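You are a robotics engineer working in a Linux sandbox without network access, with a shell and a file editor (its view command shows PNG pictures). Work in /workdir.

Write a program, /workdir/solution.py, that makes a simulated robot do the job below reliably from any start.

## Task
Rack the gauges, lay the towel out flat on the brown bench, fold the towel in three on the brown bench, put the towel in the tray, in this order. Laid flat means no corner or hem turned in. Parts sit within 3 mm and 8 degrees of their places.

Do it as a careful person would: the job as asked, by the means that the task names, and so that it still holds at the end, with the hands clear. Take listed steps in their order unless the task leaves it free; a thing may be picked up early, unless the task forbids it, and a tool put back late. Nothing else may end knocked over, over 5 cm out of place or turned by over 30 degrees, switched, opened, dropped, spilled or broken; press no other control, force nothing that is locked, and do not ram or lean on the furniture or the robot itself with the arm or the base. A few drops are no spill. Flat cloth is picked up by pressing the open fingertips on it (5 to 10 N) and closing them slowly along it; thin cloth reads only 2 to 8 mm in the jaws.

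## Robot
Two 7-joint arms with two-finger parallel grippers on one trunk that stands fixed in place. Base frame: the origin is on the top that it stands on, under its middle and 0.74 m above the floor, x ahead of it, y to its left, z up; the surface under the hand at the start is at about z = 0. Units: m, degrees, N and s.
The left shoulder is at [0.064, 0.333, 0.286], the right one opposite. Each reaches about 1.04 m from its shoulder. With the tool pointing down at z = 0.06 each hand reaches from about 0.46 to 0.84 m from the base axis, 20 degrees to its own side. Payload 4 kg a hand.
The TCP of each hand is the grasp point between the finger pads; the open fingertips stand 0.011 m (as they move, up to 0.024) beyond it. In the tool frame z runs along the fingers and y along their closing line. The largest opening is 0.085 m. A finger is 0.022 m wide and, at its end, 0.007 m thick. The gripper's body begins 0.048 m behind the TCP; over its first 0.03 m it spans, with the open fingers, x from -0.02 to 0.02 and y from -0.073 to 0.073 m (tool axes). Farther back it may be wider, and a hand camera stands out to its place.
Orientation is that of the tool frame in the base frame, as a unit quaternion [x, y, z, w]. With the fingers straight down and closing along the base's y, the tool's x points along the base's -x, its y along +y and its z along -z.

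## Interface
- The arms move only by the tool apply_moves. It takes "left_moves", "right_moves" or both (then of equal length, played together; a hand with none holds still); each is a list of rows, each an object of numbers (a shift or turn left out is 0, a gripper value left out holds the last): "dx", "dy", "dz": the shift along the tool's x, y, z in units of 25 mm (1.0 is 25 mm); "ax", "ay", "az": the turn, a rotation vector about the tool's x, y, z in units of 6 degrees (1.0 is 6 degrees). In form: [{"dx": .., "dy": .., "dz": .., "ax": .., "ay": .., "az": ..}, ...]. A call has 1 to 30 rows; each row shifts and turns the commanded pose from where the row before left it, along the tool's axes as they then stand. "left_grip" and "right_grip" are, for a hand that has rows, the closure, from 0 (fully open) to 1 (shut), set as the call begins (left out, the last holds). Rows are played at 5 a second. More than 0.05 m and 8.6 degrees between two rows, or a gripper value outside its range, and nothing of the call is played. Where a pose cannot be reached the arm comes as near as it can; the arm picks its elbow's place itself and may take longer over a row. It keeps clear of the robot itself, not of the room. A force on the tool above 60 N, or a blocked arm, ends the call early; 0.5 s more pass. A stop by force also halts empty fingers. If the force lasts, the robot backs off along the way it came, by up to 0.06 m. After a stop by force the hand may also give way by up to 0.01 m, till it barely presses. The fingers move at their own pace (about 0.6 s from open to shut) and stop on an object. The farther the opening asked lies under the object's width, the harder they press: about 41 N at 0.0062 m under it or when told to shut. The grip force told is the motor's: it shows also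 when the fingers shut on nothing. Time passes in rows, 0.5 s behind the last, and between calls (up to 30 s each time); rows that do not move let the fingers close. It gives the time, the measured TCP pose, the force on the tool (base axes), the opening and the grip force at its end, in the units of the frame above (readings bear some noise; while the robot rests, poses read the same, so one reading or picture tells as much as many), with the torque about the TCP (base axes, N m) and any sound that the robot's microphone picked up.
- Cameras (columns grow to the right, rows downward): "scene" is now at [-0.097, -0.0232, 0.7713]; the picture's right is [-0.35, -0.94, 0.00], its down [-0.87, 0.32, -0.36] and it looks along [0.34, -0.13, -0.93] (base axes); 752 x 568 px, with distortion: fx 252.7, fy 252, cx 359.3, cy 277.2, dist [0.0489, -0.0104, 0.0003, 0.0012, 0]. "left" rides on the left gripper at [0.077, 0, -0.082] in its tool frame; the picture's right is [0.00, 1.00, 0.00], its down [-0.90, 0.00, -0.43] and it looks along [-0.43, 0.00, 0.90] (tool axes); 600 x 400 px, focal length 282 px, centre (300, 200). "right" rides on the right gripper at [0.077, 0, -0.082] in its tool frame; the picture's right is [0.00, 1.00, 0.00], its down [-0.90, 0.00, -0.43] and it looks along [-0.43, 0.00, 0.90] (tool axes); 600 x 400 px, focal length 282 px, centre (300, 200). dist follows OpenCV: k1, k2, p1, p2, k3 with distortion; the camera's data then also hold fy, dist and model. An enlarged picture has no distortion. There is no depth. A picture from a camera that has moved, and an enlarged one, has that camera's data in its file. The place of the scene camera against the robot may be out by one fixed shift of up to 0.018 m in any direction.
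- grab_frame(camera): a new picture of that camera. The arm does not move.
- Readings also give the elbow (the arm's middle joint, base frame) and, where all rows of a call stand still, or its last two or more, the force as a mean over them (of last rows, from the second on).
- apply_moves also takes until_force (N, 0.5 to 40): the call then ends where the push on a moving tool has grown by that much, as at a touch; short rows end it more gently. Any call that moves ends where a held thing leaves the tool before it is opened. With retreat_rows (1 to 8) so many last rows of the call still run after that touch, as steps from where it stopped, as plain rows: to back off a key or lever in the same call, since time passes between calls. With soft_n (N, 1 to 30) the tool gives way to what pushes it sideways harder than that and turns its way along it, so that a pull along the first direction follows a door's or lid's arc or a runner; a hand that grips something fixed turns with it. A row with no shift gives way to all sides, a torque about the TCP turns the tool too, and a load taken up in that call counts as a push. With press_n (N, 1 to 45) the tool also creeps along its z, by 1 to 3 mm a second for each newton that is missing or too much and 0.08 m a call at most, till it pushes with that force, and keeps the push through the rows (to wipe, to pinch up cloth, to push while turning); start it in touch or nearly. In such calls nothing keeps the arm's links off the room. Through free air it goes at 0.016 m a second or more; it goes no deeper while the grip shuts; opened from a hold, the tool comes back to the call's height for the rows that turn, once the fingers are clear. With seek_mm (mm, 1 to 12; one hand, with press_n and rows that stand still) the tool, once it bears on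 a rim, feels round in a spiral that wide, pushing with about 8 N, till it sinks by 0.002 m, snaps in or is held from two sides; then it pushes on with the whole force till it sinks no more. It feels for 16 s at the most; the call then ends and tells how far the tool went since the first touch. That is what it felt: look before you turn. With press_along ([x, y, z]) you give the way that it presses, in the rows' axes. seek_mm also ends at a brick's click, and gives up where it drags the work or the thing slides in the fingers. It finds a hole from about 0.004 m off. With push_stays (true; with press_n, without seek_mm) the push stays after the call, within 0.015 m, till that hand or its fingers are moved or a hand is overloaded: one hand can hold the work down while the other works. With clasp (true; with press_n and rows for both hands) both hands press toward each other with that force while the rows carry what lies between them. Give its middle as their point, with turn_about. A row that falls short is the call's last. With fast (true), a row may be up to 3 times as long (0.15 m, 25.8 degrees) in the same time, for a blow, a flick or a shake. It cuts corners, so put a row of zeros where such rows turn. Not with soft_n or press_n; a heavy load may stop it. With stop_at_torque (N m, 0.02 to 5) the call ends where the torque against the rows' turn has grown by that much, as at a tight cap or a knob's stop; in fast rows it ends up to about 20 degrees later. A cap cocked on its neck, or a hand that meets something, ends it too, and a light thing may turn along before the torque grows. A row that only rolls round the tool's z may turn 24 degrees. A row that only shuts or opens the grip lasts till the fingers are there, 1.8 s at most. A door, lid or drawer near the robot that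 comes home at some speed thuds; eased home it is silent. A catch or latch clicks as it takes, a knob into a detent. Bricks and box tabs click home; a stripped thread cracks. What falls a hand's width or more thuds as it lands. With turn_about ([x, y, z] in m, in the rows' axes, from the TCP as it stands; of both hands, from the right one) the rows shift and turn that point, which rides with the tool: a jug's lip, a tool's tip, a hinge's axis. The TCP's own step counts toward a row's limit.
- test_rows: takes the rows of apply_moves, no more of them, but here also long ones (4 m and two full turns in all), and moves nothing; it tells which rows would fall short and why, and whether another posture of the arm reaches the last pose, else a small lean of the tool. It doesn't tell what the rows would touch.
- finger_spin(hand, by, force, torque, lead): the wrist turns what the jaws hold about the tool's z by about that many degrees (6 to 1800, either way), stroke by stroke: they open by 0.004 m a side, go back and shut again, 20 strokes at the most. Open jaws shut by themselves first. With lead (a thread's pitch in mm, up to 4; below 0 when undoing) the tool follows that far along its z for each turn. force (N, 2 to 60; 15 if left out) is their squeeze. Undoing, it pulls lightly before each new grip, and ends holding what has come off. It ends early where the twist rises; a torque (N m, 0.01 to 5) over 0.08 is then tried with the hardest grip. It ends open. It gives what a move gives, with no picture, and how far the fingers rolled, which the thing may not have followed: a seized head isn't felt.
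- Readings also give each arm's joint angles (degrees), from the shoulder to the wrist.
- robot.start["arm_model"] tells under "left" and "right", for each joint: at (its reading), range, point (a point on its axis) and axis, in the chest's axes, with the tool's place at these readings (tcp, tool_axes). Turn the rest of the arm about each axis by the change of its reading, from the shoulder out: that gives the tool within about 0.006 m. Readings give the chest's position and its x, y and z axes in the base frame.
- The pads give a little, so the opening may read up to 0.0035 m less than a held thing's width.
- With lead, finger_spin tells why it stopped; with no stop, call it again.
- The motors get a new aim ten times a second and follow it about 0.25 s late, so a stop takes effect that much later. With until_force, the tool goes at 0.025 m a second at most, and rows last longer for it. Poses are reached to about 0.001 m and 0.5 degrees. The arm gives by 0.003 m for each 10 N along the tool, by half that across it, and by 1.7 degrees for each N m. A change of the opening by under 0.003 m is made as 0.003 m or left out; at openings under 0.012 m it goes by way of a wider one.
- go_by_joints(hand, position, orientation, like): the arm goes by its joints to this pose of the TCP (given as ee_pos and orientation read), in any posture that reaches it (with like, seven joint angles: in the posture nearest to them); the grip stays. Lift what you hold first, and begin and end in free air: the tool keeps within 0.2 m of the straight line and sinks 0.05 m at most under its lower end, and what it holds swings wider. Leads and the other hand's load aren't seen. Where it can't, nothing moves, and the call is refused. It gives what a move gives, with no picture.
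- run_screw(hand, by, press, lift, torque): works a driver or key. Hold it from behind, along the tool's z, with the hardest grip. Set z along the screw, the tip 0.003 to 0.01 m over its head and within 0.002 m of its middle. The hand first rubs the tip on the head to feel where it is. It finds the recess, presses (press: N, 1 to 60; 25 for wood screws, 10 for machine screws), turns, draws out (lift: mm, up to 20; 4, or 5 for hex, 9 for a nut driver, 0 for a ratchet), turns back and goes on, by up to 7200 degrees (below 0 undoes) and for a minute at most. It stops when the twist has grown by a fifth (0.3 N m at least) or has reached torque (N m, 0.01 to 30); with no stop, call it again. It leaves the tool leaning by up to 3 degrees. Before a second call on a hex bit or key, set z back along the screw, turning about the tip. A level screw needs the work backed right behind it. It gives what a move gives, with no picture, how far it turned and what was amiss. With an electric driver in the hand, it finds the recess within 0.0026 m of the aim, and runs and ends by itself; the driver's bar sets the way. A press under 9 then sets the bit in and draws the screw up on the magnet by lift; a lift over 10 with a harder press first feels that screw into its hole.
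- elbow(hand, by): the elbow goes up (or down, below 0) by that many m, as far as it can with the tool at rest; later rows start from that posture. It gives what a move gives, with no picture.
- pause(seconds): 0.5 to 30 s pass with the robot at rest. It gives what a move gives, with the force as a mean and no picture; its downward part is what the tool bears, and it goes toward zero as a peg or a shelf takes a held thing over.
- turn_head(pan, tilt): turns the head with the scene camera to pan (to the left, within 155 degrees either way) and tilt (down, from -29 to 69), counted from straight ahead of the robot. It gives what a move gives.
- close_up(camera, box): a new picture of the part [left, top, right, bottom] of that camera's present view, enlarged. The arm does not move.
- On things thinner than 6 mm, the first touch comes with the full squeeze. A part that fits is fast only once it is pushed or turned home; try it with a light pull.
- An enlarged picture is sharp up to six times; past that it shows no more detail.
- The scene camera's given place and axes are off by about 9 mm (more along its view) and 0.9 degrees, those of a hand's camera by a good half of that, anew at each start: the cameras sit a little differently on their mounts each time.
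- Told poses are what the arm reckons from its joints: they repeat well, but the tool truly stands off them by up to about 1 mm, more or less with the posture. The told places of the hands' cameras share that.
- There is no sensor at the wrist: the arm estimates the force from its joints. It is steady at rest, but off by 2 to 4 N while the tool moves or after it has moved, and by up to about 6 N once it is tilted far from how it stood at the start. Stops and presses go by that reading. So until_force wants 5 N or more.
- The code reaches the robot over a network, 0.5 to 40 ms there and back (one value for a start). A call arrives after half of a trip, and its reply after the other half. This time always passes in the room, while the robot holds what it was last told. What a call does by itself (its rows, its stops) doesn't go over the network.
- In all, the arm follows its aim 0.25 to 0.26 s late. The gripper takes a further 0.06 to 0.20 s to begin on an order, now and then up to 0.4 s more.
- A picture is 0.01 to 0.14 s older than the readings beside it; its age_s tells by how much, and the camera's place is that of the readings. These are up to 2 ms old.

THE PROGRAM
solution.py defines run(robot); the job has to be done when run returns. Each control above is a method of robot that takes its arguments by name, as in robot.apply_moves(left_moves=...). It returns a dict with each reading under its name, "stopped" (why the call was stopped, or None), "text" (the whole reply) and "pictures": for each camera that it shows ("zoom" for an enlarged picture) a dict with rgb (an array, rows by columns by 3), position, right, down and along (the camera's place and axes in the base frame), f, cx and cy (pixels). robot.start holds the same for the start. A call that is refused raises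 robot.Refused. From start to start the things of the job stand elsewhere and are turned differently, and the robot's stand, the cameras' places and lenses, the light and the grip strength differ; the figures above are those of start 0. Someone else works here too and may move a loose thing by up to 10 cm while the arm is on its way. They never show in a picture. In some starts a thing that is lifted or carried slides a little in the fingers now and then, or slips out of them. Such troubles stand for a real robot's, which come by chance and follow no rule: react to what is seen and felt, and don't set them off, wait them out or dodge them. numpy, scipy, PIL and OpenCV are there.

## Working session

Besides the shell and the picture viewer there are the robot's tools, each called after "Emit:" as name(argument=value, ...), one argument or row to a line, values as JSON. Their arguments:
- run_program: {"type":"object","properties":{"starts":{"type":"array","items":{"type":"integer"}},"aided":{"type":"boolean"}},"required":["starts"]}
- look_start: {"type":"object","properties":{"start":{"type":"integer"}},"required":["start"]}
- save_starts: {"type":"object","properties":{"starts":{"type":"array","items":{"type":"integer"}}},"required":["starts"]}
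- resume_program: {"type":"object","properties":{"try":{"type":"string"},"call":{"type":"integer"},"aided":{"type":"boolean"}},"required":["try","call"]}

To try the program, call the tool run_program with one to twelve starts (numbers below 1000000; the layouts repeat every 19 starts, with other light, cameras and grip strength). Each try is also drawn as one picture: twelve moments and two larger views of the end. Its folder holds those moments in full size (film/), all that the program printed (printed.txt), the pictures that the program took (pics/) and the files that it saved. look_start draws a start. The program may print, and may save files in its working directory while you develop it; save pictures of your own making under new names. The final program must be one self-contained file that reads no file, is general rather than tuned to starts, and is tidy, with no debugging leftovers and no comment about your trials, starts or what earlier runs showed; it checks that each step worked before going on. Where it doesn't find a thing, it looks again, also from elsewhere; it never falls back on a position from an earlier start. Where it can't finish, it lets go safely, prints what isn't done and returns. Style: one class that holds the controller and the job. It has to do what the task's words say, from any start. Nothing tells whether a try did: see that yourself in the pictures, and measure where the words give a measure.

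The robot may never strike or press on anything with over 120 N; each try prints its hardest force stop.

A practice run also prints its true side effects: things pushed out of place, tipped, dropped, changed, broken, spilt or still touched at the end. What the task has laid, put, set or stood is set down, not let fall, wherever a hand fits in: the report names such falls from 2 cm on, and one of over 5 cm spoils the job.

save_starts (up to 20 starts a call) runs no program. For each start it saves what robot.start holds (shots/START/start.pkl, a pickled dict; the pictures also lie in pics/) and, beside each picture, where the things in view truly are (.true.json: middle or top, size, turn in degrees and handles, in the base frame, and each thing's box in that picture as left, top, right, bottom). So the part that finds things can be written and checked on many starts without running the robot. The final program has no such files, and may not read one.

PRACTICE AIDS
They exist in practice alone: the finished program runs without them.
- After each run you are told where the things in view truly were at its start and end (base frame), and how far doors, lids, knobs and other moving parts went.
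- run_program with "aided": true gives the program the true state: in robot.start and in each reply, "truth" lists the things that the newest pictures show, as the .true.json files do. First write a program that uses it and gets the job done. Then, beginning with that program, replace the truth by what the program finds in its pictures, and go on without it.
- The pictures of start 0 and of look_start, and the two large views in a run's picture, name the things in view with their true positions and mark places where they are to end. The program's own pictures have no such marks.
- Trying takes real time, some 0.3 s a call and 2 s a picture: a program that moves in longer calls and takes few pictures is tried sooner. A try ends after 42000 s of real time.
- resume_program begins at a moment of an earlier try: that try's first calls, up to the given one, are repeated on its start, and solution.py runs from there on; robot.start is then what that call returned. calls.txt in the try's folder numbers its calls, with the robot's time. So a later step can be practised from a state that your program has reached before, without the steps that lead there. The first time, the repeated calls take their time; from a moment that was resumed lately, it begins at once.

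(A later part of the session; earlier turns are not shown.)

Emit:
run_program(
  starts=[0,1,3,4,6,8,9,10,12,14,16,17],
  aided=true,
)

```text
start 0: the program ran to its end; ended at 27 s after 20 calls; force stops 0; side effects: none; picture: runs/007_start0/film.png
truly, at the start (base frame, m): red plug gauge middle [0.379, -0.543, 0.03], turned -62.0 degrees; green plug gauge middle [0.334, -0.491, 0.03], turned -141.0 degrees; blue plug gauge middle [0.299, -0.358, 0.03], turned 44.0 degrees; white plug gauge middle [0.323, -0.287, 0.03], turned -49.0 degrees; orange plug gauge middle [0.435, -0.533, 0.03], turned 52.0 degrees; black plug gauge middle [0.397, -0.422, 0.03], turned -169.0 degrees; towel middle [0.264, -0.088, 0.023], its own corners [[0.289, -0.18, 0.003], [0.206, -0.097, 0.003], [0.208, -0.097, 0.058], [0.407, 0.0, 0.049]], 27% lying open; brown bench top [0.145, -0.17, 0.0], turned 90.0 degrees; tray top [0.262, 0.112, 0.004], turned 82.0 degrees; blue tray middle [0.262, 0.112, 0.018], turned 82.0 degrees
truly, at the end (base frame, m): red plug gauge middle [0.379, -0.543, 0.03], turned -62.0 degrees; green plug gauge middle [0.334, -0.491, 0.03], turned -141.0 degrees; blue plug gauge middle [0.299, -0.358, 0.03], turned 44.0 degrees; white plug gauge middle [0.323, -0.287, 0.03], turned -49.0 degrees; orange plug gauge middle [0.435, -0.533, 0.03], turned 52.0 degrees; black plug gauge middle [0.397, -0.422, 0.03], turned -169.0 degrees; towel middle [0.264, -0.088, 0.023], its own corners [[0.289, -0.18, 0.003], [0.206, -0.097, 0.003], [0.208, -0.097, 0.058], [0.407, 0.0, 0.049]], 27% lying open; brown bench top [0.145, -0.17, 0.0], turned 90.0 degrees; tray top [0.262, 0.112, 0.004], turned 82.0 degrees; blue tray middle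 [0.262, 0.112, 0.018], turned 82.0 degrees
[7s w21] left [11.8, -1.0, 12.0, 117.7, 0.1, 53.3, 0.0] [  0.1266  -0.6339 117.337   -0.1447  53.427   -0.0273]
[15s w41] right [-8.5, -0.2, -7.9, 117.1, -0.4, 53.3, 0.8] [ -0.3586  -0.4751 117.3238   0.3616  53.2835  -0.5497]
[16s w49] left [ 0.003  -0.0053 -0.0045  0.0154 -0.0037 -0.0033]
[16s w51] right [ 0.0053  0.0057  0.0112  0.0112 -0.0067  0.013 ]
[18s w55] 0 [(array([0.3179, 0.3301, 0.3206]), np.float64(0.0005), [11.9, -18.7, 8.1, 120.7, 4.0, 62.5, -4.9]), (array([ 0.3172, -0.3294,  0.3212]), np.float64(0.0006), [-8.9, -18.4, -5.8, 120.3, -2.8, 62.5, 4.2])]
[19s w61] -45 [(array([0.2413, 0.1482, 0.3193]), np.float64(0.0015), [30.5, -18.5, -9.3, 120.5, -4.6, 62.4, 7.1]), (array([ 0.2419, -0.5114,  0.3215]), np.float64(0.0007), [-27.9, -19.3, 11.3, 120.7, 5.8, 62.9, -8.0])]
[22s w70] 45 [(array([0.3906, 0.3289, 0.2594]), np.float64(0.0011), [9.6, -0.8, 9.6, 117.8, 0.2, 53.0, 0.1]), (array([ 0.2411, -0.1471,  0.3199]), np.float64(0.0009), [11.8, -19.8, -21.0, 120.0, -11.2, 63.7, 16.0])]
[25s w81] red plug gauge right [ 0.0001 -0.0004  0.0011]
[27s w87] orange plug gauge right [0.0003 0.0003 0.0009]
[27s w87] done

start 1: the program ran to its end; ended at 32 s after 22 calls; force stops 0; side effects: none; picture: runs/007_start1/film.png
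truly, at the start (base frame, m): red plug gauge middle [0.412, -0.247, 0.03], turned -120.0 degrees; green plug gauge middle [0.349, -0.336, 0.03], turned 67.0 degrees; blue plug gauge middle [0.317, -0.104, 0.03], turned -162.0 degrees; white plug gauge middle [0.472, -0.171, 0.03], turned -97.0 degrees; orange plug gauge middle [0.434, -0.394, 0.03], turned -122.0 degrees; black plug gauge middle [0.46, -0.01, 0.03], turned -155.0 degrees; towel middle [0.335, 0.159, 0.019], its own corners [[0.37, 0.056, 0.003], [0.289, 0.147, 0.003], [0.303, 0.153, 0.061], [0.491, 0.269, 0.005]], 33% lying open; brown bench top [0.145, 0.13, 0.0], turned 90.0 degrees
truly, at the end (base frame, m): red plug gauge middle [0.412, -0.247, 0.03], turned -120.0 degrees; green plug gauge middle [0.349, -0.336, 0.03], turned 67.0 degrees; blue plug gauge middle [0.317, -0.104, 0.03], turned -162.0 degrees; white plug gauge middle [0.472, -0.171, 0.03], turned -97.0 degrees; orange plug gauge middle [0.434, -0.394, 0.03], turned -122.0 degrees; black plug gauge middle [0.46, -0.01, 0.03], turned -155.0 degrees; towel middle [0.335, 0.159, 0.019], its own corners [[0.37, 0.056, 0.003], [0.289, 0.147, 0.003], [0.303, 0.153, 0.061], [0.491, 0.269, 0.005]], 33% lying open; brown bench top [0.145, 0.13, 0.0], turned 90.0 degrees; tray top [0.19, 0.55, 0.004], turned 80.0 degrees; blue tray middle [0.19, 0.55, 0.018], turned 80.0 degrees
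[8s w24] left [-11.5, -0.2, -11.3, 117.0, 0.1, 53.3, 0.3] [ -0.1263  -0.5282 117.2562   0.1446  53.4022   0.0276]
[16s w45] right [-1.3, -0.5, -1.2, 117.4, 0.2, 53.2, 0.2] [  0.3101  -0.5271 117.3785  -0.4814  53.281    0.4496]
[17s w52] left [0.0004 0.0019 0.003  0.0112 0.0003 0.0015]
[17s w55] right [-0.0025 -0.0015 -0.0002  0.0227 -0.002  -0.0022]
[19s w58] 0 [(array([0.3168, 0.33  , 0.3209]), np.float64(0.0005), [-12.4, -18.6, -7.7, 120.4, -4.2, 62.6, 5.9]), (array([ 0.3166, -0.33  ,  0.3211]), np.float64(0.0007), [-1.9, -18.8, -0.8, 120.8, -0.8, 62.1, 1.2])]
[20s w64] -45 [(array([0.2419, 0.148 , 0.3208]), np.float64(0.0), [7.7, -20.5, -23.2, 119.9, -12.6, 64.2, 18.3]), (array([ 0.3909, -0.3299,  0.2602]), np.float64(0.001), [-1.6, -0.3, -1.2, 117.1, -0.3, 53.5, 0.4])]
[22s w71] 45 [(array([0.2405, 0.5115, 0.3199]), np.float64(0.0014), [-31.4, -18.9, 9.5, 120.8, 4.4, 62.8, -5.8]), (array([ 0.2414, -0.1479,  0.3225]), np.float64(0.0017), [18.2, -19.6, -16.5, 120.0, -9.3, 63.4, 13.3])]
[25s w83] red plug gauge right [0.     0.0026 0.0013]
[28s w92] blue plug gauge right [0.001  0.0012 0.0018]
[32s w105] orange plug gauge right [0.0013 0.0019 0.0002]
[32s w105] done

start 3: the program ran to its end; ended at 38 s after 24 calls; force stops 0; side effects: none; picture: runs/007_start3/film.png
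truly, at the start (base frame, m): red plug gauge middle [0.315, -0.075, 0.03], turned -103.0 degrees; green plug gauge middle [0.367, 0.001, 0.03], turned 33.0 degrees; blue plug gauge middle [0.247, 0.044, 0.03], turned 140.0 degrees; white plug gauge middle [0.307, 0.065, 0.03], turned -152.0 degrees; orange plug gauge middle [0.388, -0.117, 0.03], turned 157.0 degrees; black plug gauge middle [0.4, -0.369, 0.03], turned -117.0 degrees; towel middle [0.286, 0.169, 0.02], its own corners [[0.308, 0.087, 0.009], [0.26, 0.127, 0.003], [0.209, 0.314, 0.003], [0.434, 0.261, 0.004]], 36% lying open; brown bench top [0.145, 0.18, 0.0], turned 90.0 degrees; blue tray middle [0.168, 0.566, 0.018], turned 80.0 degrees
truly, at the end (base frame, m): red plug gauge middle [0.315, -0.075, 0.03], turned -103.0 degrees; green plug gauge middle [0.367, 0.001, 0.03], turned 33.0 degrees; blue plug gauge middle [0.247, 0.044, 0.03], turned 140.0 degrees; white plug gauge middle [0.307, 0.065, 0.03], turned -152.0 degrees; orange plug gauge middle [0.388, -0.117, 0.03], turned 157.0 degrees; black plug gauge middle [0.4, -0.369, 0.03], turned -117.0 degrees; towel middle [0.286, 0.169, 0.02], its own corners [[0.308, 0.087, 0.009], [0.26, 0.127, 0.003], [0.209, 0.314, 0.003], [0.434, 0.261, 0.004]], 36% lying open; brown bench top [0.145, 0.18, 0.0], turned 90.0 degrees; tray top [0.168, 0.566, 0.004], turned 80.0 degrees; blue tray middle [0.168, 0.566, 0.018], turned 80.0 degrees
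[8s w22] left [5.7, -0.7, 5.6, 117.5, 0.4, 53.3, -0.4] [ -0.3088  -0.6435 117.4237   0.3643  53.2378  -0.6165]
[15s w46] right [7.6, -1.0, 7.8, 117.8, 0.0, 53.0, 0.2] [ -0.066   -0.7819 117.6441   0.1577  52.9255  -0.1499]
[17s w54] left [-0.0019  0.0045  0.0026  0.0209  0.0048  0.0036]
[17s w56] right [ 0.0004 -0.0002  0.0018  0.0127  0.0053 -0.0104]
[19s w60] 0 [(array([0.3181, 0.3306, 0.3202]), np.float64(0.0006), [5.3, -18.4, 4.2, 120.6, 1.6, 62.3, -1.9]), (array([ 0.3182, -0.33  ,  0.3212]), np.float64(0.0007), [7.5, -18.6, 5.3, 120.6, 2.5, 62.3, -3.2])]
[21s w67] -45 [(array([0.2419, 0.1488, 0.3208]), np.float64(0.0008), [24.4, -19.0, -12.6, 120.3, -7.1, 62.9, 10.5]), (array([ 0.3897, -0.3305,  0.261 ]), np.float64(0.001), [7.5, -0.7, 7.9, 117.2, -0.1, 53.8, 0.4])]
[23s w75] 45 [(array([0.2428, 0.5128, 0.3197]), np.float64(0.0011), [-15.2, -20.1, 19.5, 120.9, 10.2, 63.4, -14.0]), (array([ 0.2439, -0.148 ,  0.3206]), np.float64(0.0018), [27.2, -18.0, -10.7, 119.8, -6.1, 63.2, 9.3])]
[28s w90] red plug gauge right [ 0.0002 -0.0011  0.0002]
[33s w105] blue plug gauge left [ 0.0002 -0.0004  0.001 ]
[38s w121] orange plug gauge right [ 0.0002 -0.0009 -0.0001]
[38s w121] done

start 4: the program ran to its end; ended at 31 s after 20 calls; force stops 0; side effects: none; picture: runs/007_start4/film.png
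truly, at the start (base frame, m): red plug gauge middle [0.165, -0.365, 0.03], turned -111.0 degrees; green plug gauge middle [0.375, -0.267, 0.03], turned -114.0 degrees; blue plug gauge middle [0.363, -0.104, 0.03], turned 67.0 degrees; white plug gauge middle [0.33, -0.297, 0.03], turned 87.0 degrees; orange plug gauge middle [0.431, -0.286, 0.03], turned -158.0 degrees; black plug gauge middle [0.372, -0.013, 0.03], turned -163.0 degrees; towel middle [0.243, 0.138, 0.023], its own corners [[0.219, 0.039, 0.008], [0.18, 0.145, 0.004], [0.176, 0.156, 0.033], [0.419, 0.21, 0.003]], 29% lying open; brown bench top [0.145, 0.13, 0.0], turned 90.0 degrees; tray top [0.269, 0.564, 0.004], turned 103.0 degrees
truly, at the end (base frame, m): red plug gauge middle [0.165, -0.365, 0.03], turned -111.0 degrees; green plug gauge middle [0.375, -0.267, 0.03], turned -114.0 degrees; blue plug gauge middle [0.363, -0.104, 0.03], turned 67.0 degrees; white plug gauge middle [0.33, -0.297, 0.03], turned 87.0 degrees; orange plug gauge middle [0.431, -0.286, 0.03], turned -158.0 degrees; black plug gauge middle [0.372, -0.013, 0.03], turned -163.0 degrees; towel middle [0.243, 0.138, 0.023], its own corners [[0.219, 0.039, 0.008], [0.18, 0.145, 0.004], [0.176, 0.156, 0.033], [0.419, 0.21, 0.003]], 29% lying open; brown bench top [0.145, 0.13, 0.0], turned 90.0 degrees; tray top [0.269, 0.564, 0.004], turned 103.0 degrees; blue tray middle [0.269, 0.564, 0.018], turned 103.0 degrees
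[8s w24] left [-7.8, -0.5, -7.4, 117.4, 0.0, 53.0, 0.3] [ -0.0868  -0.7535 117.5756   0.1623  52.9658  -0.1729]
[16s w45] right [-12.7, -0.2, -12.5, 117.0, 0.2, 53.3, 0.0] [  0.0863  -0.5607 117.259   -0.1606  53.432    0.1708]
[17s w55] left [-0.0007  0.0015 -0.0008  0.009  -0.0016 -0.005 ]
[17s w57] right [-0.0054  0.0038 -0.0054  0.0184  0.0028 -0.0105]
[20s w63] 0 [(array([0.3176, 0.33  , 0.3209]), np.float64(0.0003), [-8.4, -18.1, -5.1, 120.1, -2.8, 62.7, 4.4]), (array([ 0.3183, -0.3295,  0.3204]), np.float64(0.001), [-13.7, -18.2, -8.5, 120.2, -4.8, 62.6, 6.9])]
[22s w71] -45 [(array([0.242 , 0.1482, 0.3215]), np.float64(0.0007), [11.5, -19.6, -20.4, 119.7, -11.7, 64.4, 17.3]), (array([ 0.3899, -0.3297,  0.2595]), np.float64(0.0005), [-13.0, -0.2, -12.4, 117.1, -0.5, 53.1, 0.7])]
[24s w77] 45 [(array([0.2416, 0.5124, 0.3209]), np.float64(0.0003), [-26.4, -19.1, 12.6, 120.6, 6.1, 63.1, -8.3]), (array([ 0.2404, -0.1477,  0.3207]), np.float64(0.0015), [7.5, -20.7, -23.3, 120.0, -12.9, 64.3, 18.8])]
[27s w91] blue plug gauge right [-0.0002  0.0007 -0.0002]
[31s w100] orange plug gauge right [0.0004 0.0004 0.0005]
[31s w100] done

start 6: the program ran to its end; ended at 28 s after 22 calls; force stops 0; side effects: none; picture: runs/007_start6/film.png
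truly, at the start (base frame, m): red plug gauge middle [0.412, -0.355, 0.03], turned -138.0 degrees; green plug gauge middle [0.47, -0.438, 0.03], turned 152.0 degrees; blue plug gauge middle [0.374, -0.414, 0.03], turned -121.0 degrees; white plug gauge middle [0.314, -0.38, 0.03], turned 136.0 degrees; orange plug gauge middle [0.395, -0.69, 0.03], turned -115.0 degrees; black plug gauge middle [0.349, -0.508, 0.03], turned 91.0 degrees; towel middle [0.275, -0.1, 0.021], its own corners [[0.28, -0.195, 0.003], [0.222, -0.099, 0.003], [0.221, -0.089, 0.058], [0.447, -0.033, 0.003]], 29% lying open; brown bench top [0.145, -0.17, 0.0], turned 90.0 degrees; tray top [0.284, 0.092, 0.004], turned 87.0 degrees; blue tray middle [0.284, 0.092, 0.018], turned 87.0 degrees
truly, at the end (base frame, m): red plug gauge middle [0.412, -0.355, 0.03], turned -138.0 degrees; green plug gauge middle [0.47, -0.438, 0.03], turned 152.0 degrees; blue plug gauge middle [0.374, -0.414, 0.03], turned -121.0 degrees; white plug gauge middle [0.314, -0.38, 0.03], turned 136.0 degrees; orange plug gauge middle [0.395, -0.69, 0.03], turned -115.0 degrees; black plug gauge middle [0.349, -0.508, 0.03], turned 91.0 degrees; towel middle [0.275, -0.1, 0.021], its own corners [[0.28, -0.195, 0.003], [0.222, -0.099, 0.003], [0.221, -0.089, 0.058], [0.447, -0.033, 0.003]], 29% lying open; brown bench top [0.145, -0.17, 0.0], turned 90.0 degrees; tray top [0.284, 0.092, 0.004], turned 87.0 degrees; blue tray middle [0.284, 0.092, 0.018], turned 87.0 degrees
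[7s w26] left [3.9, -0.6, 3.8, 117.4, 0.4, 53.3, -0.1] [ -0.327   -0.4872 117.3458   0.3426  53.273   -0.3931]
[15s w56] right [8.1, -0.7, 8.3, 117.5, 0.1, 53.3, 0.1] [  0.0524  -0.4743 117.2918  -0.0235  53.3126   0.1798]
[16s w64] left [-0.0021  0.002   0.0047  0.0081 -0.012  -0.0102]
[16s w67] right [-0.0022  0.0036  0.0052  0.0085 -0.0041  0.005 ]
[18s w71] 0 [(array([0.3165, 0.3309, 0.3208]), np.float64(0.001), [3.4, -18.8, 2.7, 120.8, 1.2, 62.2, -1.3]), (array([ 0.3166, -0.3303,  0.3211]), np.float64(0.0008), [8.1, -19.1, 5.5, 120.9, 2.8, 62.3, -3.6])]
[19s w78] -45 [(array([0.2417, 0.1485, 0.3215]), np.float64(0.0007), [22.6, -19.1, -14.0, 120.2, -7.5, 63.1, 11.1]), (array([ 0.2417, -0.5124,  0.3208]), np.float64(0.0003), [-12.1, -20.8, 21.3, 120.8, 11.4, 64.1, -15.6])]
[21s w86] 45 [(array([0.3898, 0.3312, 0.26  ]), np.float64(0.0013), [2.2, -0.7, 3.1, 117.5, -0.7, 53.3, 1.2]), (array([ 0.2414, -0.1486,  0.32  ]), np.float64(0.0008), [25.9, -18.6, -12.4, 120.2, -6.0, 62.9, 9.0])]
[23s w98] red plug gauge right [-0.0006 -0.0001  0.0001]
[25s w104] blue plug gauge right [ 0.0004 -0.0009  0.0001]
[28s w117] orange plug gauge right [ 0.0007  0.     -0.0003]
[28s w117] done

start 8: the program ran to its end; ended at 29 s after 20 calls; force stops 0; side effects: none; picture: runs/007_start8/film.png
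truly, at the start (base frame, m): red plug gauge middle [0.403, -0.178, 0.03], turned 3.0 degrees; green plug gauge middle [0.356, -0.292, 0.03], turned 8.0 degrees; blue plug gauge middle [0.39, -0.472, 0.03], turned -125.0 degrees; white plug gauge middle [0.402, -0.051, 0.03], turned 84.0 degrees; orange plug gauge middle [0.283, -0.468, 0.03], turned -164.0 degrees; black plug gauge middle [0.309, -0.059, 0.03], turned -178.0 degrees; towel middle [0.225, 0.085, 0.018], its own corners [[0.244, -0.017, 0.003], [0.181, 0.073, 0.003], [0.19, 0.072, 0.052], [0.369, 0.205, 0.005]], 33% lying open; brown bench top [0.145, 0.13, 0.0], turned 90.0 degrees; tray top [0.297, 0.519, 0.004], turned 104.0 degrees
truly, at the end (base frame, m): red plug gauge middle [0.403, -0.178, 0.03], turned 3.0 degrees; green plug gauge middle [0.356, -0.292, 0.03], turned 8.0 degrees; blue plug gauge middle [0.39, -0.472, 0.03], turned -125.0 degrees; white plug gauge middle [0.402, -0.051, 0.03], turned 84.0 degrees; orange plug gauge middle [0.283, -0.468, 0.03], turned -164.0 degrees; black plug gauge middle [0.309, -0.059, 0.03], turned -178.0 degrees; towel middle [0.225, 0.085, 0.018], its own corners [[0.244, -0.017, 0.003], [0.181, 0.073, 0.003], [0.19, 0.072, 0.052], [0.369, 0.205, 0.005]], 33% lying open; brown bench top [0.145, 0.13, 0.0], turned 90.0 degrees; tray top [0.297, 0.519, 0.004], turned 104.0 degrees; blue tray middle [0.297, 0.519, 0.018], turned 104.0 degrees
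[8s w23] left [1.9, -0.6, 1.9, 117.5, 0.3, 53.2, -0.2] [ -0.2559  -0.6032 117.4106   0.3406  53.21    -0.4361]
[16s w45] right [-10.1, -0.3, -9.5, 117.1, -0.4, 53.3, 1.0] [ -0.257   -0.5405 117.368    0.3644  53.3048  -0.6796]
[17s w54] left [0.     0.0031 0.0105 0.0032 0.0013 0.0037]
[17s w56] right [-0.0034  0.0016 -0.0064  0.0116 -0.0037 -0.0139]
[19s w60] 0 [(array([0.3173, 0.3302, 0.3211]), np.float64(0.0003), [1.4, -18.6, 1.4, 120.6, 0.3, 62.3, -0.1]), (array([ 0.3174, -0.3294,  0.3208]), np.float64(0.0007), [-10.6, -18.6, -6.9, 120.5, -3.3, 62.3, 4.8])]
[20s w65] -45 [(array([0.2424, 0.148 , 0.3216]), np.float64(0.0008), [20.6, -19.1, -15.2, 120.0, -8.3, 63.3, 11.9]), (array([ 0.3903, -0.3303,  0.2595]), np.float64(0.0005), [-10.1, -0.3, -10.0, 117.2, 0.4, 53.0, -0.3])]
[22s w72] 45 [(array([0.242 , 0.5123, 0.3197]), np.float64(0.0011), [-18.4, -19.9, 17.8, 120.9, 8.8, 63.3, -12.2]), (array([ 0.2427, -0.1474,  0.3198]), np.float64(0.001), [10.2, -19.7, -21.9, 119.9, -11.6, 63.9, 16.9])]
[26s w86] red plug gauge right [ 0.0016 -0.0011 -0.0004]
[29s w95] blue plug gauge right [ 0.001  -0.0007  0.001 ]
[29s w95] done

start 9: the program ran to its end; ended at 26 s after 18 calls; force stops 0; side effects: none; picture: runs/007_start9/film.png
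truly, at the start (base frame, m): red plug gauge middle [0.228, -0.331, 0.03], turned 75.0 degrees; green plug gauge middle [0.36, -0.725, 0.03], turned -27.0 degrees; blue plug gauge middle [0.367, -0.241, 0.03], turned -100.0 degrees; white plug gauge middle [0.404, -0.614, 0.03], turned -99.0 degrees; orange plug gauge middle [0.352, -0.319, 0.03], turned 153.0 degrees; black plug gauge middle [0.362, -0.528, 0.03], turned -139.0 degrees; towel middle [0.314, -0.196, 0.019], its own corners [[0.337, -0.302, 0.006], [0.267, -0.216, 0.003], [0.281, -0.205, 0.04], [0.464, -0.085, 0.003]], 31% lying open; brown bench top [0.145, -0.17, 0.0], turned 90.0 degrees; tray top [0.279, 0.11, 0.004], turned 89.0 degrees; blue tray middle [0.279, 0.11, 0.018], turned 89.0 degrees
truly, at the end (base frame, m): red plug gauge middle [0.228, -0.331, 0.03], turned 75.0 degrees; blue plug gauge middle [0.367, -0.241, 0.03], turned -100.0 degrees; white plug gauge middle [0.404, -0.614, 0.03], turned -99.0 degrees; orange plug gauge middle [0.352, -0.319, 0.03], turned 153.0 degrees; black plug gauge middle [0.362, -0.528, 0.03], turned -139.0 degrees; towel middle [0.314, -0.196, 0.019], its own corners [[0.337, -0.302, 0.006], [0.267, -0.216, 0.003], [0.281, -0.205, 0.04], [0.464, -0.085, 0.003]], 31% lying open; brown bench top [0.145, -0.17, 0.0], turned 90.0 degrees; tray top [0.279, 0.11, 0.004], turned 89.0 degrees; blue tray middle [0.279, 0.11, 0.018], turned 89.0 degrees
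[8s w22] left [9.0, -0.9, 8.9, 117.5, 0.3, 53.4, -0.3] [ -0.1898  -0.5562 117.2224   0.1826  53.4644  -0.2858]
[16s w45] right [4.2, -0.6, 4.5, 117.4, -0.2, 53.4, 0.1] [ -0.0948  -0.4394 117.2081   0.1257  53.4755   0.1842]
[17s w53] left [-0.0003 -0.      0.0053  0.0242 -0.0029  0.0098]
[17s w56] right [ 0.0062  0.0075  0.0102  0.0206 -0.0032 -0.0051]
[19s w60] 0 [(array([0.3171, 0.3308, 0.3201]), np.float64(0.0008), [8.8, -18.9, 6.0, 121.0, 3.2, 62.1, -3.9]), (array([ 0.317 , -0.3303,  0.3206]), np.float64(0.0004), [-0.7, -18.7, -0.1, 120.8, -0.2, 62.0, 1.2])]
[20s w64] -45 [(array([0.2417, 0.1486, 0.3198]), np.float64(0.001), [27.6, -18.6, -11.3, 120.3, -5.4, 62.6, 8.1]), (array([ 0.2425, -0.5127,  0.3202]), np.float64(0.0007), [-20.1, -20.1, 16.7, 121.1, 8.3, 62.8, -10.6])]
[22s w74] 45 [(array([0.3894, 0.3295, 0.2589]), np.float64(0.0011), [7.3, -0.8, 7.2, 117.9, 0.2, 52.9, 0.0]), (array([ 0.2406, -0.1491,  0.3193]), np.float64(0.0015), [18.6, -19.4, -16.8, 120.5, -8.7, 63.1, 12.9])]
[26s w87] blue plug gauge right [ 0.     -0.0006 -0.0006]
[26s w87] done

start 10: the program ran to its end; ended at 29 s after 18 calls; force stops 0; side effects: none; picture: runs/007_start10/film.png
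truly, at the start (base frame, m): red plug gauge middle [0.184, -0.146, 0.03], turned -12.0 degrees; green plug gauge middle [0.285, -0.311, 0.03], turned 142.0 degrees; blue plug gauge middle [0.327, -0.215, 0.03], turned 98.0 degrees; white plug gauge middle [0.192, -0.402, 0.03], turned -92.0 degrees; orange plug gauge middle [0.182, -0.291, 0.03], turned 2.0 degrees; black plug gauge middle [0.266, -0.191, 0.03], turned 58.0 degrees; towel middle [0.307, 0.045, 0.02], its own corners [[0.261, -0.048, 0.003], [0.269, 0.055, 0.003], [0.264, 0.055, 0.056], [0.499, 0.032, 0.005]], 31% lying open; brown bench top [0.265, 0.131, 0.0], turned 45.0 degrees; tray top [0.56, 0.242, 0.004], turned 48.0 degrees; blue tray middle [0.56, 0.242, 0.018], turned 48.0 degrees
truly, at the end (base frame, m): red plug gauge middle [0.184, -0.146, 0.03], turned -12.0 degrees; green plug gauge middle [0.285, -0.311, 0.03], turned 142.0 degrees; blue plug gauge middle [0.327, -0.215, 0.03], turned 98.0 degrees; white plug gauge middle [0.192, -0.402, 0.03], turned -92.0 degrees; orange plug gauge middle [0.182, -0.291, 0.03], turned 2.0 degrees; black plug gauge middle [0.266, -0.191, 0.03], turned 58.0 degrees; towel middle [0.307, 0.045, 0.02], its own corners [[0.261, -0.048, 0.003], [0.269, 0.055, 0.003], [0.264, 0.055, 0.056], [0.499, 0.032, 0.005]], 31% lying open; brown bench top [0.265, 0.131, 0.0], turned 45.0 degrees; tray top [0.56, 0.242, 0.004], turned 48.0 degrees; blue tray middle [0.56, 0.242, 0.018], turned 48.0 degrees
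[8s w22] left [-1.4, -0.5, -1.0, 117.3, -0.2, 53.3, 0.6] [ -0.0303  -0.4294 117.286   -0.0058  53.2735   0.0878]
[16s w49] right [13.9, -1.0, 14.1, 117.8, 0.0, 53.2, 0.0] [ -0.2635  -0.5462 117.3826   0.305   53.1802  -0.0798]
[18s w56] left [-0.0009  0.0018  0.0062  0.0071 -0.0023  0.0116]
[18s w59] right [-0.     -0.004   0.0054  0.0187  0.0032  0.0117]
[20s w65] !! stopped in row 2 (left hand): the arm was blocked (upper arm on something outside); the commanded pose is now the measured one []
[23s w74] 0 [(array([0.357 , 0.3191, 0.3193]), np.float64(0.0113), [-0.6, -7.2, -2.3, 111.5, -0.2, 67.2, -1.0]), (array([ 0.2714, -0.3291,  0.3144]), np.float64(0.0005), [0.0, -31.9, 0.0, 130.0, 0.1, 58.5, -0.2])]
[25s w81] -45 [(array([0.2742, 0.1149, 0.3289]), np.float64(0.0006), [18.9, -5.5, -23.4, 107.5, -2.3, 70.5, 3.3]), (array([ 0.39  , -0.3292,  0.26  ]), np.float64(0.0004), [0.7, -0.6, 0.9, 117.4, -0.1, 53.2, 0.5])]
[27s w88] 45 [(array([0.3905, 0.3296, 0.2598]), np.float64(0.0008), [-1.9, -0.6, -1.5, 117.4, -0.3, 52.9, 0.3]), (array([ 0.2416, -0.1482,  0.3212]), np.float64(0.0006), [20.0, -19.1, -15.5, 120.0, -8.5, 63.3, 12.7])]
[29s w95] done

start 12: the program ran to its end; ended at 33 s after 22 calls; force stops 0; side effects: none; picture: runs/007_start12/film.png
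truly, at the start (base frame, m): red plug gauge middle [0.351, -0.2, 0.03], turned 118.0 degrees; green plug gauge middle [0.361, 0.019, 0.03], turned 85.0 degrees; blue plug gauge middle [0.423, -0.241, 0.03], turned -61.0 degrees; white plug gauge middle [0.346, -0.063, 0.03], turned -7.0 degrees; orange plug gauge middle [0.381, -0.451, 0.03], turned 80.0 degrees; black plug gauge middle [0.37, -0.378, 0.03], turned 136.0 degrees; towel middle [0.275, 0.097, 0.023], its own corners [[0.32, 0.01, 0.003], [0.248, 0.082, 0.003], [0.237, 0.066, 0.073], [0.382, 0.249, 0.005]], 28% lying open; brown bench top [0.145, 0.13, 0.0], turned 90.0 degrees
truly, at the end (base frame, m): red plug gauge middle [0.351, -0.2, 0.03], turned 118.0 degrees; green plug gauge middle [0.361, 0.019, 0.03], turned 85.0 degrees; blue plug gauge middle [0.423, -0.241, 0.03], turned -61.0 degrees; white plug gauge middle [0.346, -0.063, 0.03], turned -7.0 degrees; orange plug gauge middle [0.381, -0.451, 0.03], turned 80.0 degrees; black plug gauge middle [0.37, -0.378, 0.03], turned 136.0 degrees; towel middle [0.275, 0.097, 0.023], its own corners [[0.32, 0.01, 0.003], [0.248, 0.082, 0.003], [0.237, 0.066, 0.073], [0.382, 0.249, 0.005]], 28% lying open; brown bench top [0.145, 0.13, 0.0], turned 90.0 degrees; tray top [0.193, 0.546, 0.004], turned 92.0 degrees; blue tray middle [0.193, 0.546, 0.018], turned 92.0 degrees
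[9s w33] left [-10.6, -0.3, -10.4, 117.1, 0.0, 53.2, 0.0] [ -0.2012  -0.5505 117.4063   0.1987  53.1608  -0.4215]
[16s w65] right [-3.3, -0.6, -3.2, 117.3, 0.0, 53.1, 0.0] [  0.1602  -0.7021 117.3937  -0.1902  53.2107   0.3758]
[18s w73] left [ 0.0027  0.0056  0.0088  0.0161 -0.001  -0.0018]
[18s w75] right [-0.0041  0.0001  0.0076  0.0105 -0.0013  0.0019]
[20s w82] 0 [(array([0.3171, 0.3305, 0.3209]), np.float64(0.0006), [-11.4, -18.4, -7.0, 120.3, -3.7, 62.6, 6.1]), (array([ 0.3175, -0.331 ,  0.3204]), np.float64(0.0009), [-0.6, -18.3, 0.1, 120.5, -0.1, 62.4, 1.0])]
[21s w89] -45 [(array([0.2411, 0.1488, 0.321 ]), np.float64(0.001), [8.6, -20.6, -22.4, 120.1, -12.4, 64.2, 18.2]), (array([ 0.3901, -0.33  ,  0.2588]), np.float64(0.0012), [-0.2, -0.3, 0.0, 117.3, 0.0, 53.2, 0.6])]
[23s w98] 45 [(array([0.2414, 0.5124, 0.3202]), np.float64(0.0007), [-30.5, -18.8, 9.9, 120.6, 4.8, 62.8, -6.2]), (array([ 0.241 , -0.1488,  0.3211]), np.float64(0.0011), [19.4, -19.1, -15.7, 119.9, -8.8, 63.7, 13.0])]
[27s w115] red plug gauge right [-0.0001 -0.0004 -0.0002]
[29s w125] blue plug gauge right [-0.0002 -0.0001 -0.0006]
[32s w137] orange plug gauge right [-0.0009  0.0006 -0.0005]
[32s w137] done

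start 14: the program ran to its end; ended at 32 s after 22 calls; force stops 0; side effects: none; picture: runs/007_start14/film.png
truly, at the start (base frame, m): red plug gauge middle [0.362, -0.254, 0.03], turned 53.0 degrees; green plug gauge middle [0.428, -0.171, 0.03], turned -101.0 degrees; blue plug gauge middle [0.472, -0.119, 0.03], turned -62.0 degrees; white plug gauge middle [0.484, 0.045, 0.03], turned 163.0 degrees; orange plug gauge middle [0.389, -0.108, 0.03], turned -79.0 degrees; black plug gauge middle [0.429, -0.355, 0.03], turned -29.0 degrees; towel middle [0.223, 0.183, 0.02], its own corners [[0.279, 0.108, 0.003], [0.191, 0.164, 0.003], [0.142, 0.165, 0.027], [0.321, 0.347, 0.005]], 30% lying open; brown bench top [0.145, 0.13, 0.0], turned 90.0 degrees; blue tray middle [0.218, 0.555, 0.018], turned 94.0 degrees
truly, at the end (base frame, m): red plug gauge middle [0.362, -0.254, 0.03], turned 53.0 degrees; green plug gauge middle [0.428, -0.171, 0.03], turned -101.0 degrees; blue plug gauge middle [0.472, -0.119, 0.03], turned -62.0 degrees; white plug gauge middle [0.484, 0.045, 0.03], turned 163.0 degrees; orange plug gauge middle [0.389, -0.108, 0.03], turned -79.0 degrees; towel middle [0.223, 0.183, 0.02], its own corners [[0.279, 0.108, 0.003], [0.191, 0.164, 0.003], [0.142, 0.165, 0.027], [0.321, 0.347, 0.005]], 30% lying open; brown bench top [0.145, 0.13, 0.0], turned 90.0 degrees; tray top [0.218, 0.555, 0.004], turned 94.0 degrees; blue tray middle [0.218, 0.555, 0.018], turned 94.0 degrees
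[8s w24] left [10.4, -0.9, 10.4, 117.8, 0.2, 53.0, -0.1] [ -0.0415  -0.6086 117.4783   0.0091  53.032   -0.0463]
[16s w45] right [4.4, -0.7, 4.4, 117.5, 0.3, 53.2, -0.2] [  0.3495  -0.518  117.4085  -0.3737  53.1278   0.6626]
[17s w52] left [ 0.0006 -0.0005  0.0107  0.0186 -0.0075  0.0044]
[17s w55] right [-0.0032  0.0017  0.0035  0.0193  0.0022  0.0017]
[19s w58] 0 [(array([0.3166, 0.3302, 0.3207]), np.float64(0.0007), [10.5, -19.0, 7.0, 120.9, 3.6, 62.5, -4.8]), (array([ 0.3163, -0.3308,  0.3209]), np.float64(0.001), [-0.9, -18.8, 0.1, 120.8, -0.5, 62.2, 1.1])]
[21s w65] -45 [(array([0.2426, 0.1478, 0.3209]), np.float64(0.0007), [29.3, -18.1, -9.6, 119.9, -5.4, 63.1, 8.1]), (array([ 0.3893, -0.3311,  0.26  ]), np.float64(0.001), [-0.5, -0.9, 0.3, 117.7, -0.5, 52.9, 1.2])]
[23s w74] 45 [(array([0.2422, 0.5119, 0.3206]), np.float64(0.0003), [-9.4, -21.2, 22.4, 121.0, 12.7, 64.3, -17.5]), (array([ 0.2417, -0.1499,  0.3218]), np.float64(0.0018), [19.3, -19.1, -15.4, 119.9, -8.9, 63.9, 13.5])]
[26s w85] red plug gauge right [-0.0001 -0.0007  0.0007]
[29s w93] blue plug gauge right [-0.0007 -0.0007  0.001 ]
[32s w102] orange plug gauge right [-0.0008 -0.0003  0.0014]
[32s w102] done

start 16: the program ran to its end; ended at 23 s after 16 calls; force stops 0; side effects: none; picture: runs/007_start16/film.png
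truly, at the start (base frame, m): red plug gauge middle [0.147, 0.111, 0.03], turned 6.0 degrees; green plug gauge middle [0.157, 0.07, 0.03], turned 26.0 degrees; blue plug gauge middle [0.111, 0.167, 0.03], turned -157.0 degrees; white plug gauge middle [0.135, -0.07, 0.03], turned 100.0 degrees; orange plug gauge middle [0.043, 0.185, 0.03], turned -7.0 degrees; black plug gauge middle [0.188, -0.158, 0.03], turned 57.0 degrees; towel middle [0.24, -0.32, 0.02], its own corners [[0.182, -0.248, 0.003], [0.269, -0.302, 0.003], [0.283, -0.29, 0.064], [0.163, -0.456, 0.005]], 29% lying open; brown bench top [0.305, -0.28, 0.0], turned -90.0 degrees; blue tray middle [0.162, -0.574, 0.018], turned -109.0 degrees
truly, at the end (base frame, m): red plug gauge middle [0.147, 0.111, 0.03], turned 6.0 degrees; green plug gauge middle [0.157, 0.07, 0.03], turned 26.0 degrees; blue plug gauge middle [0.111, 0.167, 0.03], turned -157.0 degrees; white plug gauge middle [0.135, -0.07, 0.03], turned 100.0 degrees; orange plug gauge middle [0.043, 0.185, 0.03], turned -7.0 degrees; black plug gauge middle [0.188, -0.158, 0.03], turned 57.0 degrees; towel middle [0.24, -0.32, 0.02], its own corners [[0.182, -0.248, 0.003], [0.269, -0.302, 0.003], [0.283, -0.29, 0.064], [0.163, -0.456, 0.005]], 29% lying open; brown bench top [0.305, -0.28, 0.0], turned -90.0 degrees; blue tray middle [0.162, -0.574, 0.018], turned -109.0 degrees
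[8s w29] left [9.8, -0.9, 9.8, 117.7, 0.3, 53.2, -0.1] [ -0.1693  -0.5819 117.3574   0.1792  53.2408  -0.264 ]
[15s w58] right [-9.3, -0.5, -8.7, 117.2, -0.5, 53.1, 1.0] [ -0.1844  -0.671  117.4267   0.3383  53.1475  -0.4785]
[16s w66] left [-0.0016  0.0046  0.01    0.0068  0.0042  0.0058]
[16s w68] right [ 0.0009  0.0004 -0.0116  0.0224  0.0041  0.0051]
[18s w72] 0 [(array([0.3472, 0.3303, 0.3265]), np.float64(0.0008), [10.1, -10.6, 8.3, 113.1, 2.1, 67.1, -2.4]), (array([ 0.3474, -0.3302,  0.3265]), np.float64(0.0006), [-9.7, -10.2, -7.8, 112.7, -1.5, 67.1, 2.0])]
[20s w79] -45 [(array([0.2629, 0.1265, 0.3267]), np.float64(0.0007), [28.7, -9.9, -12.9, 112.2, -2.9, 67.6, 4.3]), (array([ 0.252 , -0.5229,  0.3242]), np.float64(0.0008), [-28.3, -14.8, 12.3, 116.8, 4.7, 65.3, -6.0])]
[21s w91] 45 [(array([0.3891, 0.3315, 0.2597]), np.float64(0.0016), [7.4, -0.9, 8.2, 117.8, -0.4, 53.2, 1.0]), (array([ 0.2525, -0.1372,  0.3218]), np.float64(0.0016), [10.6, -15.0, -24.8, 116.0, -8.7, 65.7, 12.7])]
[23s w97] done

start 17: the program ran to its end; ended at 30 s after 22 calls; force stops 0; side effects: none; picture: runs/007_start17/film.png
truly, at the start (base frame, m): red plug gauge middle [0.36, -0.235, 0.03], turned -120.0 degrees; green plug gauge middle [0.285, -0.272, 0.03], turned 146.0 degrees; blue plug gauge middle [0.436, -0.223, 0.03], turned 68.0 degrees; white plug gauge middle [0.367, -0.11, 0.03], turned -94.0 degrees; orange plug gauge middle [0.413, -0.289, 0.03], turned 91.0 degrees; black plug gauge middle [0.297, -0.378, 0.03], turned 65.0 degrees; towel middle [0.245, 0.239, 0.018], its own corners [[0.275, 0.134, 0.003], [0.2, 0.225, 0.003], [0.195, 0.241, 0.021], [0.403, 0.344, 0.003]], 33% lying open; brown bench top [0.145, 0.18, 0.0],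 turned 90.0 degrees; blue tray middle [0.256, 0.587, 0.018], turned 93.0 degrees
truly, at the end (base frame, m): red plug gauge middle [0.36, -0.235, 0.03], turned -120.0 degrees; green plug gauge middle [0.285, -0.272, 0.03], turned 146.0 degrees; blue plug gauge middle [0.436, -0.223, 0.03], turned 68.0 degrees; white plug gauge middle [0.367, -0.11, 0.03], turned -94.0 degrees; orange plug gauge middle [0.413, -0.289, 0.03], turned 91.0 degrees; black plug gauge middle [0.297, -0.378, 0.03], turned 65.0 degrees; towel middle [0.245, 0.239, 0.018], its own corners [[0.275, 0.134, 0.003], [0.2, 0.225, 0.003], [0.195, 0.241, 0.021], [0.403, 0.344, 0.003]], 33% lying open; brown bench top [0.145, 0.18, 0.0], turned 90.0 degrees; tray top [0.256, 0.587, 0.004], turned 93.0 degrees; blue tray middle [0.256, 0.587, 0.018], turned 93.0 degrees
[7s w20] left [6.7, -0.9, 6.9, 117.9, 0.1, 52.9, 0.0] [ -0.0227  -0.6681 117.6206   0.0303  52.9492  -0.2689]
[15s w43] right [11.6, -0.9, 11.5, 117.7, 0.6, 53.2, -0.1] [  0.2126  -0.5517 117.4028  -0.3065  53.1654   0.1448]
[16s w52] left [ 0.002   0.0033 -0.0121  0.0264 -0.005  -0.0016]
[16s w54] right [-0.0022  0.0009 -0.0052  0.0137  0.0093  0.0023]
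[18s w58] 0 [(array([0.3175, 0.3301, 0.3211]), np.float64(0.0003), [6.7, -18.5, 4.7, 120.5, 2.2, 62.5, -2.5]), (array([ 0.3167, -0.3298,  0.3211]), np.float64(0.0006), [11.6, -19.1, 7.7, 120.8, 4.0, 62.5, -5.4])]
[19s w64] -45 [(array([0.2407, 0.1492, 0.3215]), np.float64(0.0012), [25.6, -18.8, -12.2, 120.0, -6.5, 63.3, 9.7]), (array([ 0.3897, -0.3299,  0.26  ]), np.float64(0.0002), [11.5, -0.9, 11.9, 117.7, -0.2, 53.3, 0.5])]
[22s w71] 45 [(array([0.2427, 0.5124, 0.3208]), np.float64(0.0008), [-14.2, -20.6, 19.6, 121.0, 10.9, 63.6, -14.9]), (array([ 0.2416, -0.1479,  0.3211]), np.float64(0.0003), [31.0, -18.6, -8.7, 120.3, -4.7, 62.7, 6.7])]
[24s w83] red plug gauge right [0.0008 0.0018 0.0007]
[27s w92] blue plug gauge right [-0.0003  0.0001  0.0003]
[30s w101] orange plug gauge right [-0.0003  0.0006 -0.0002]
[30s w101] done
```

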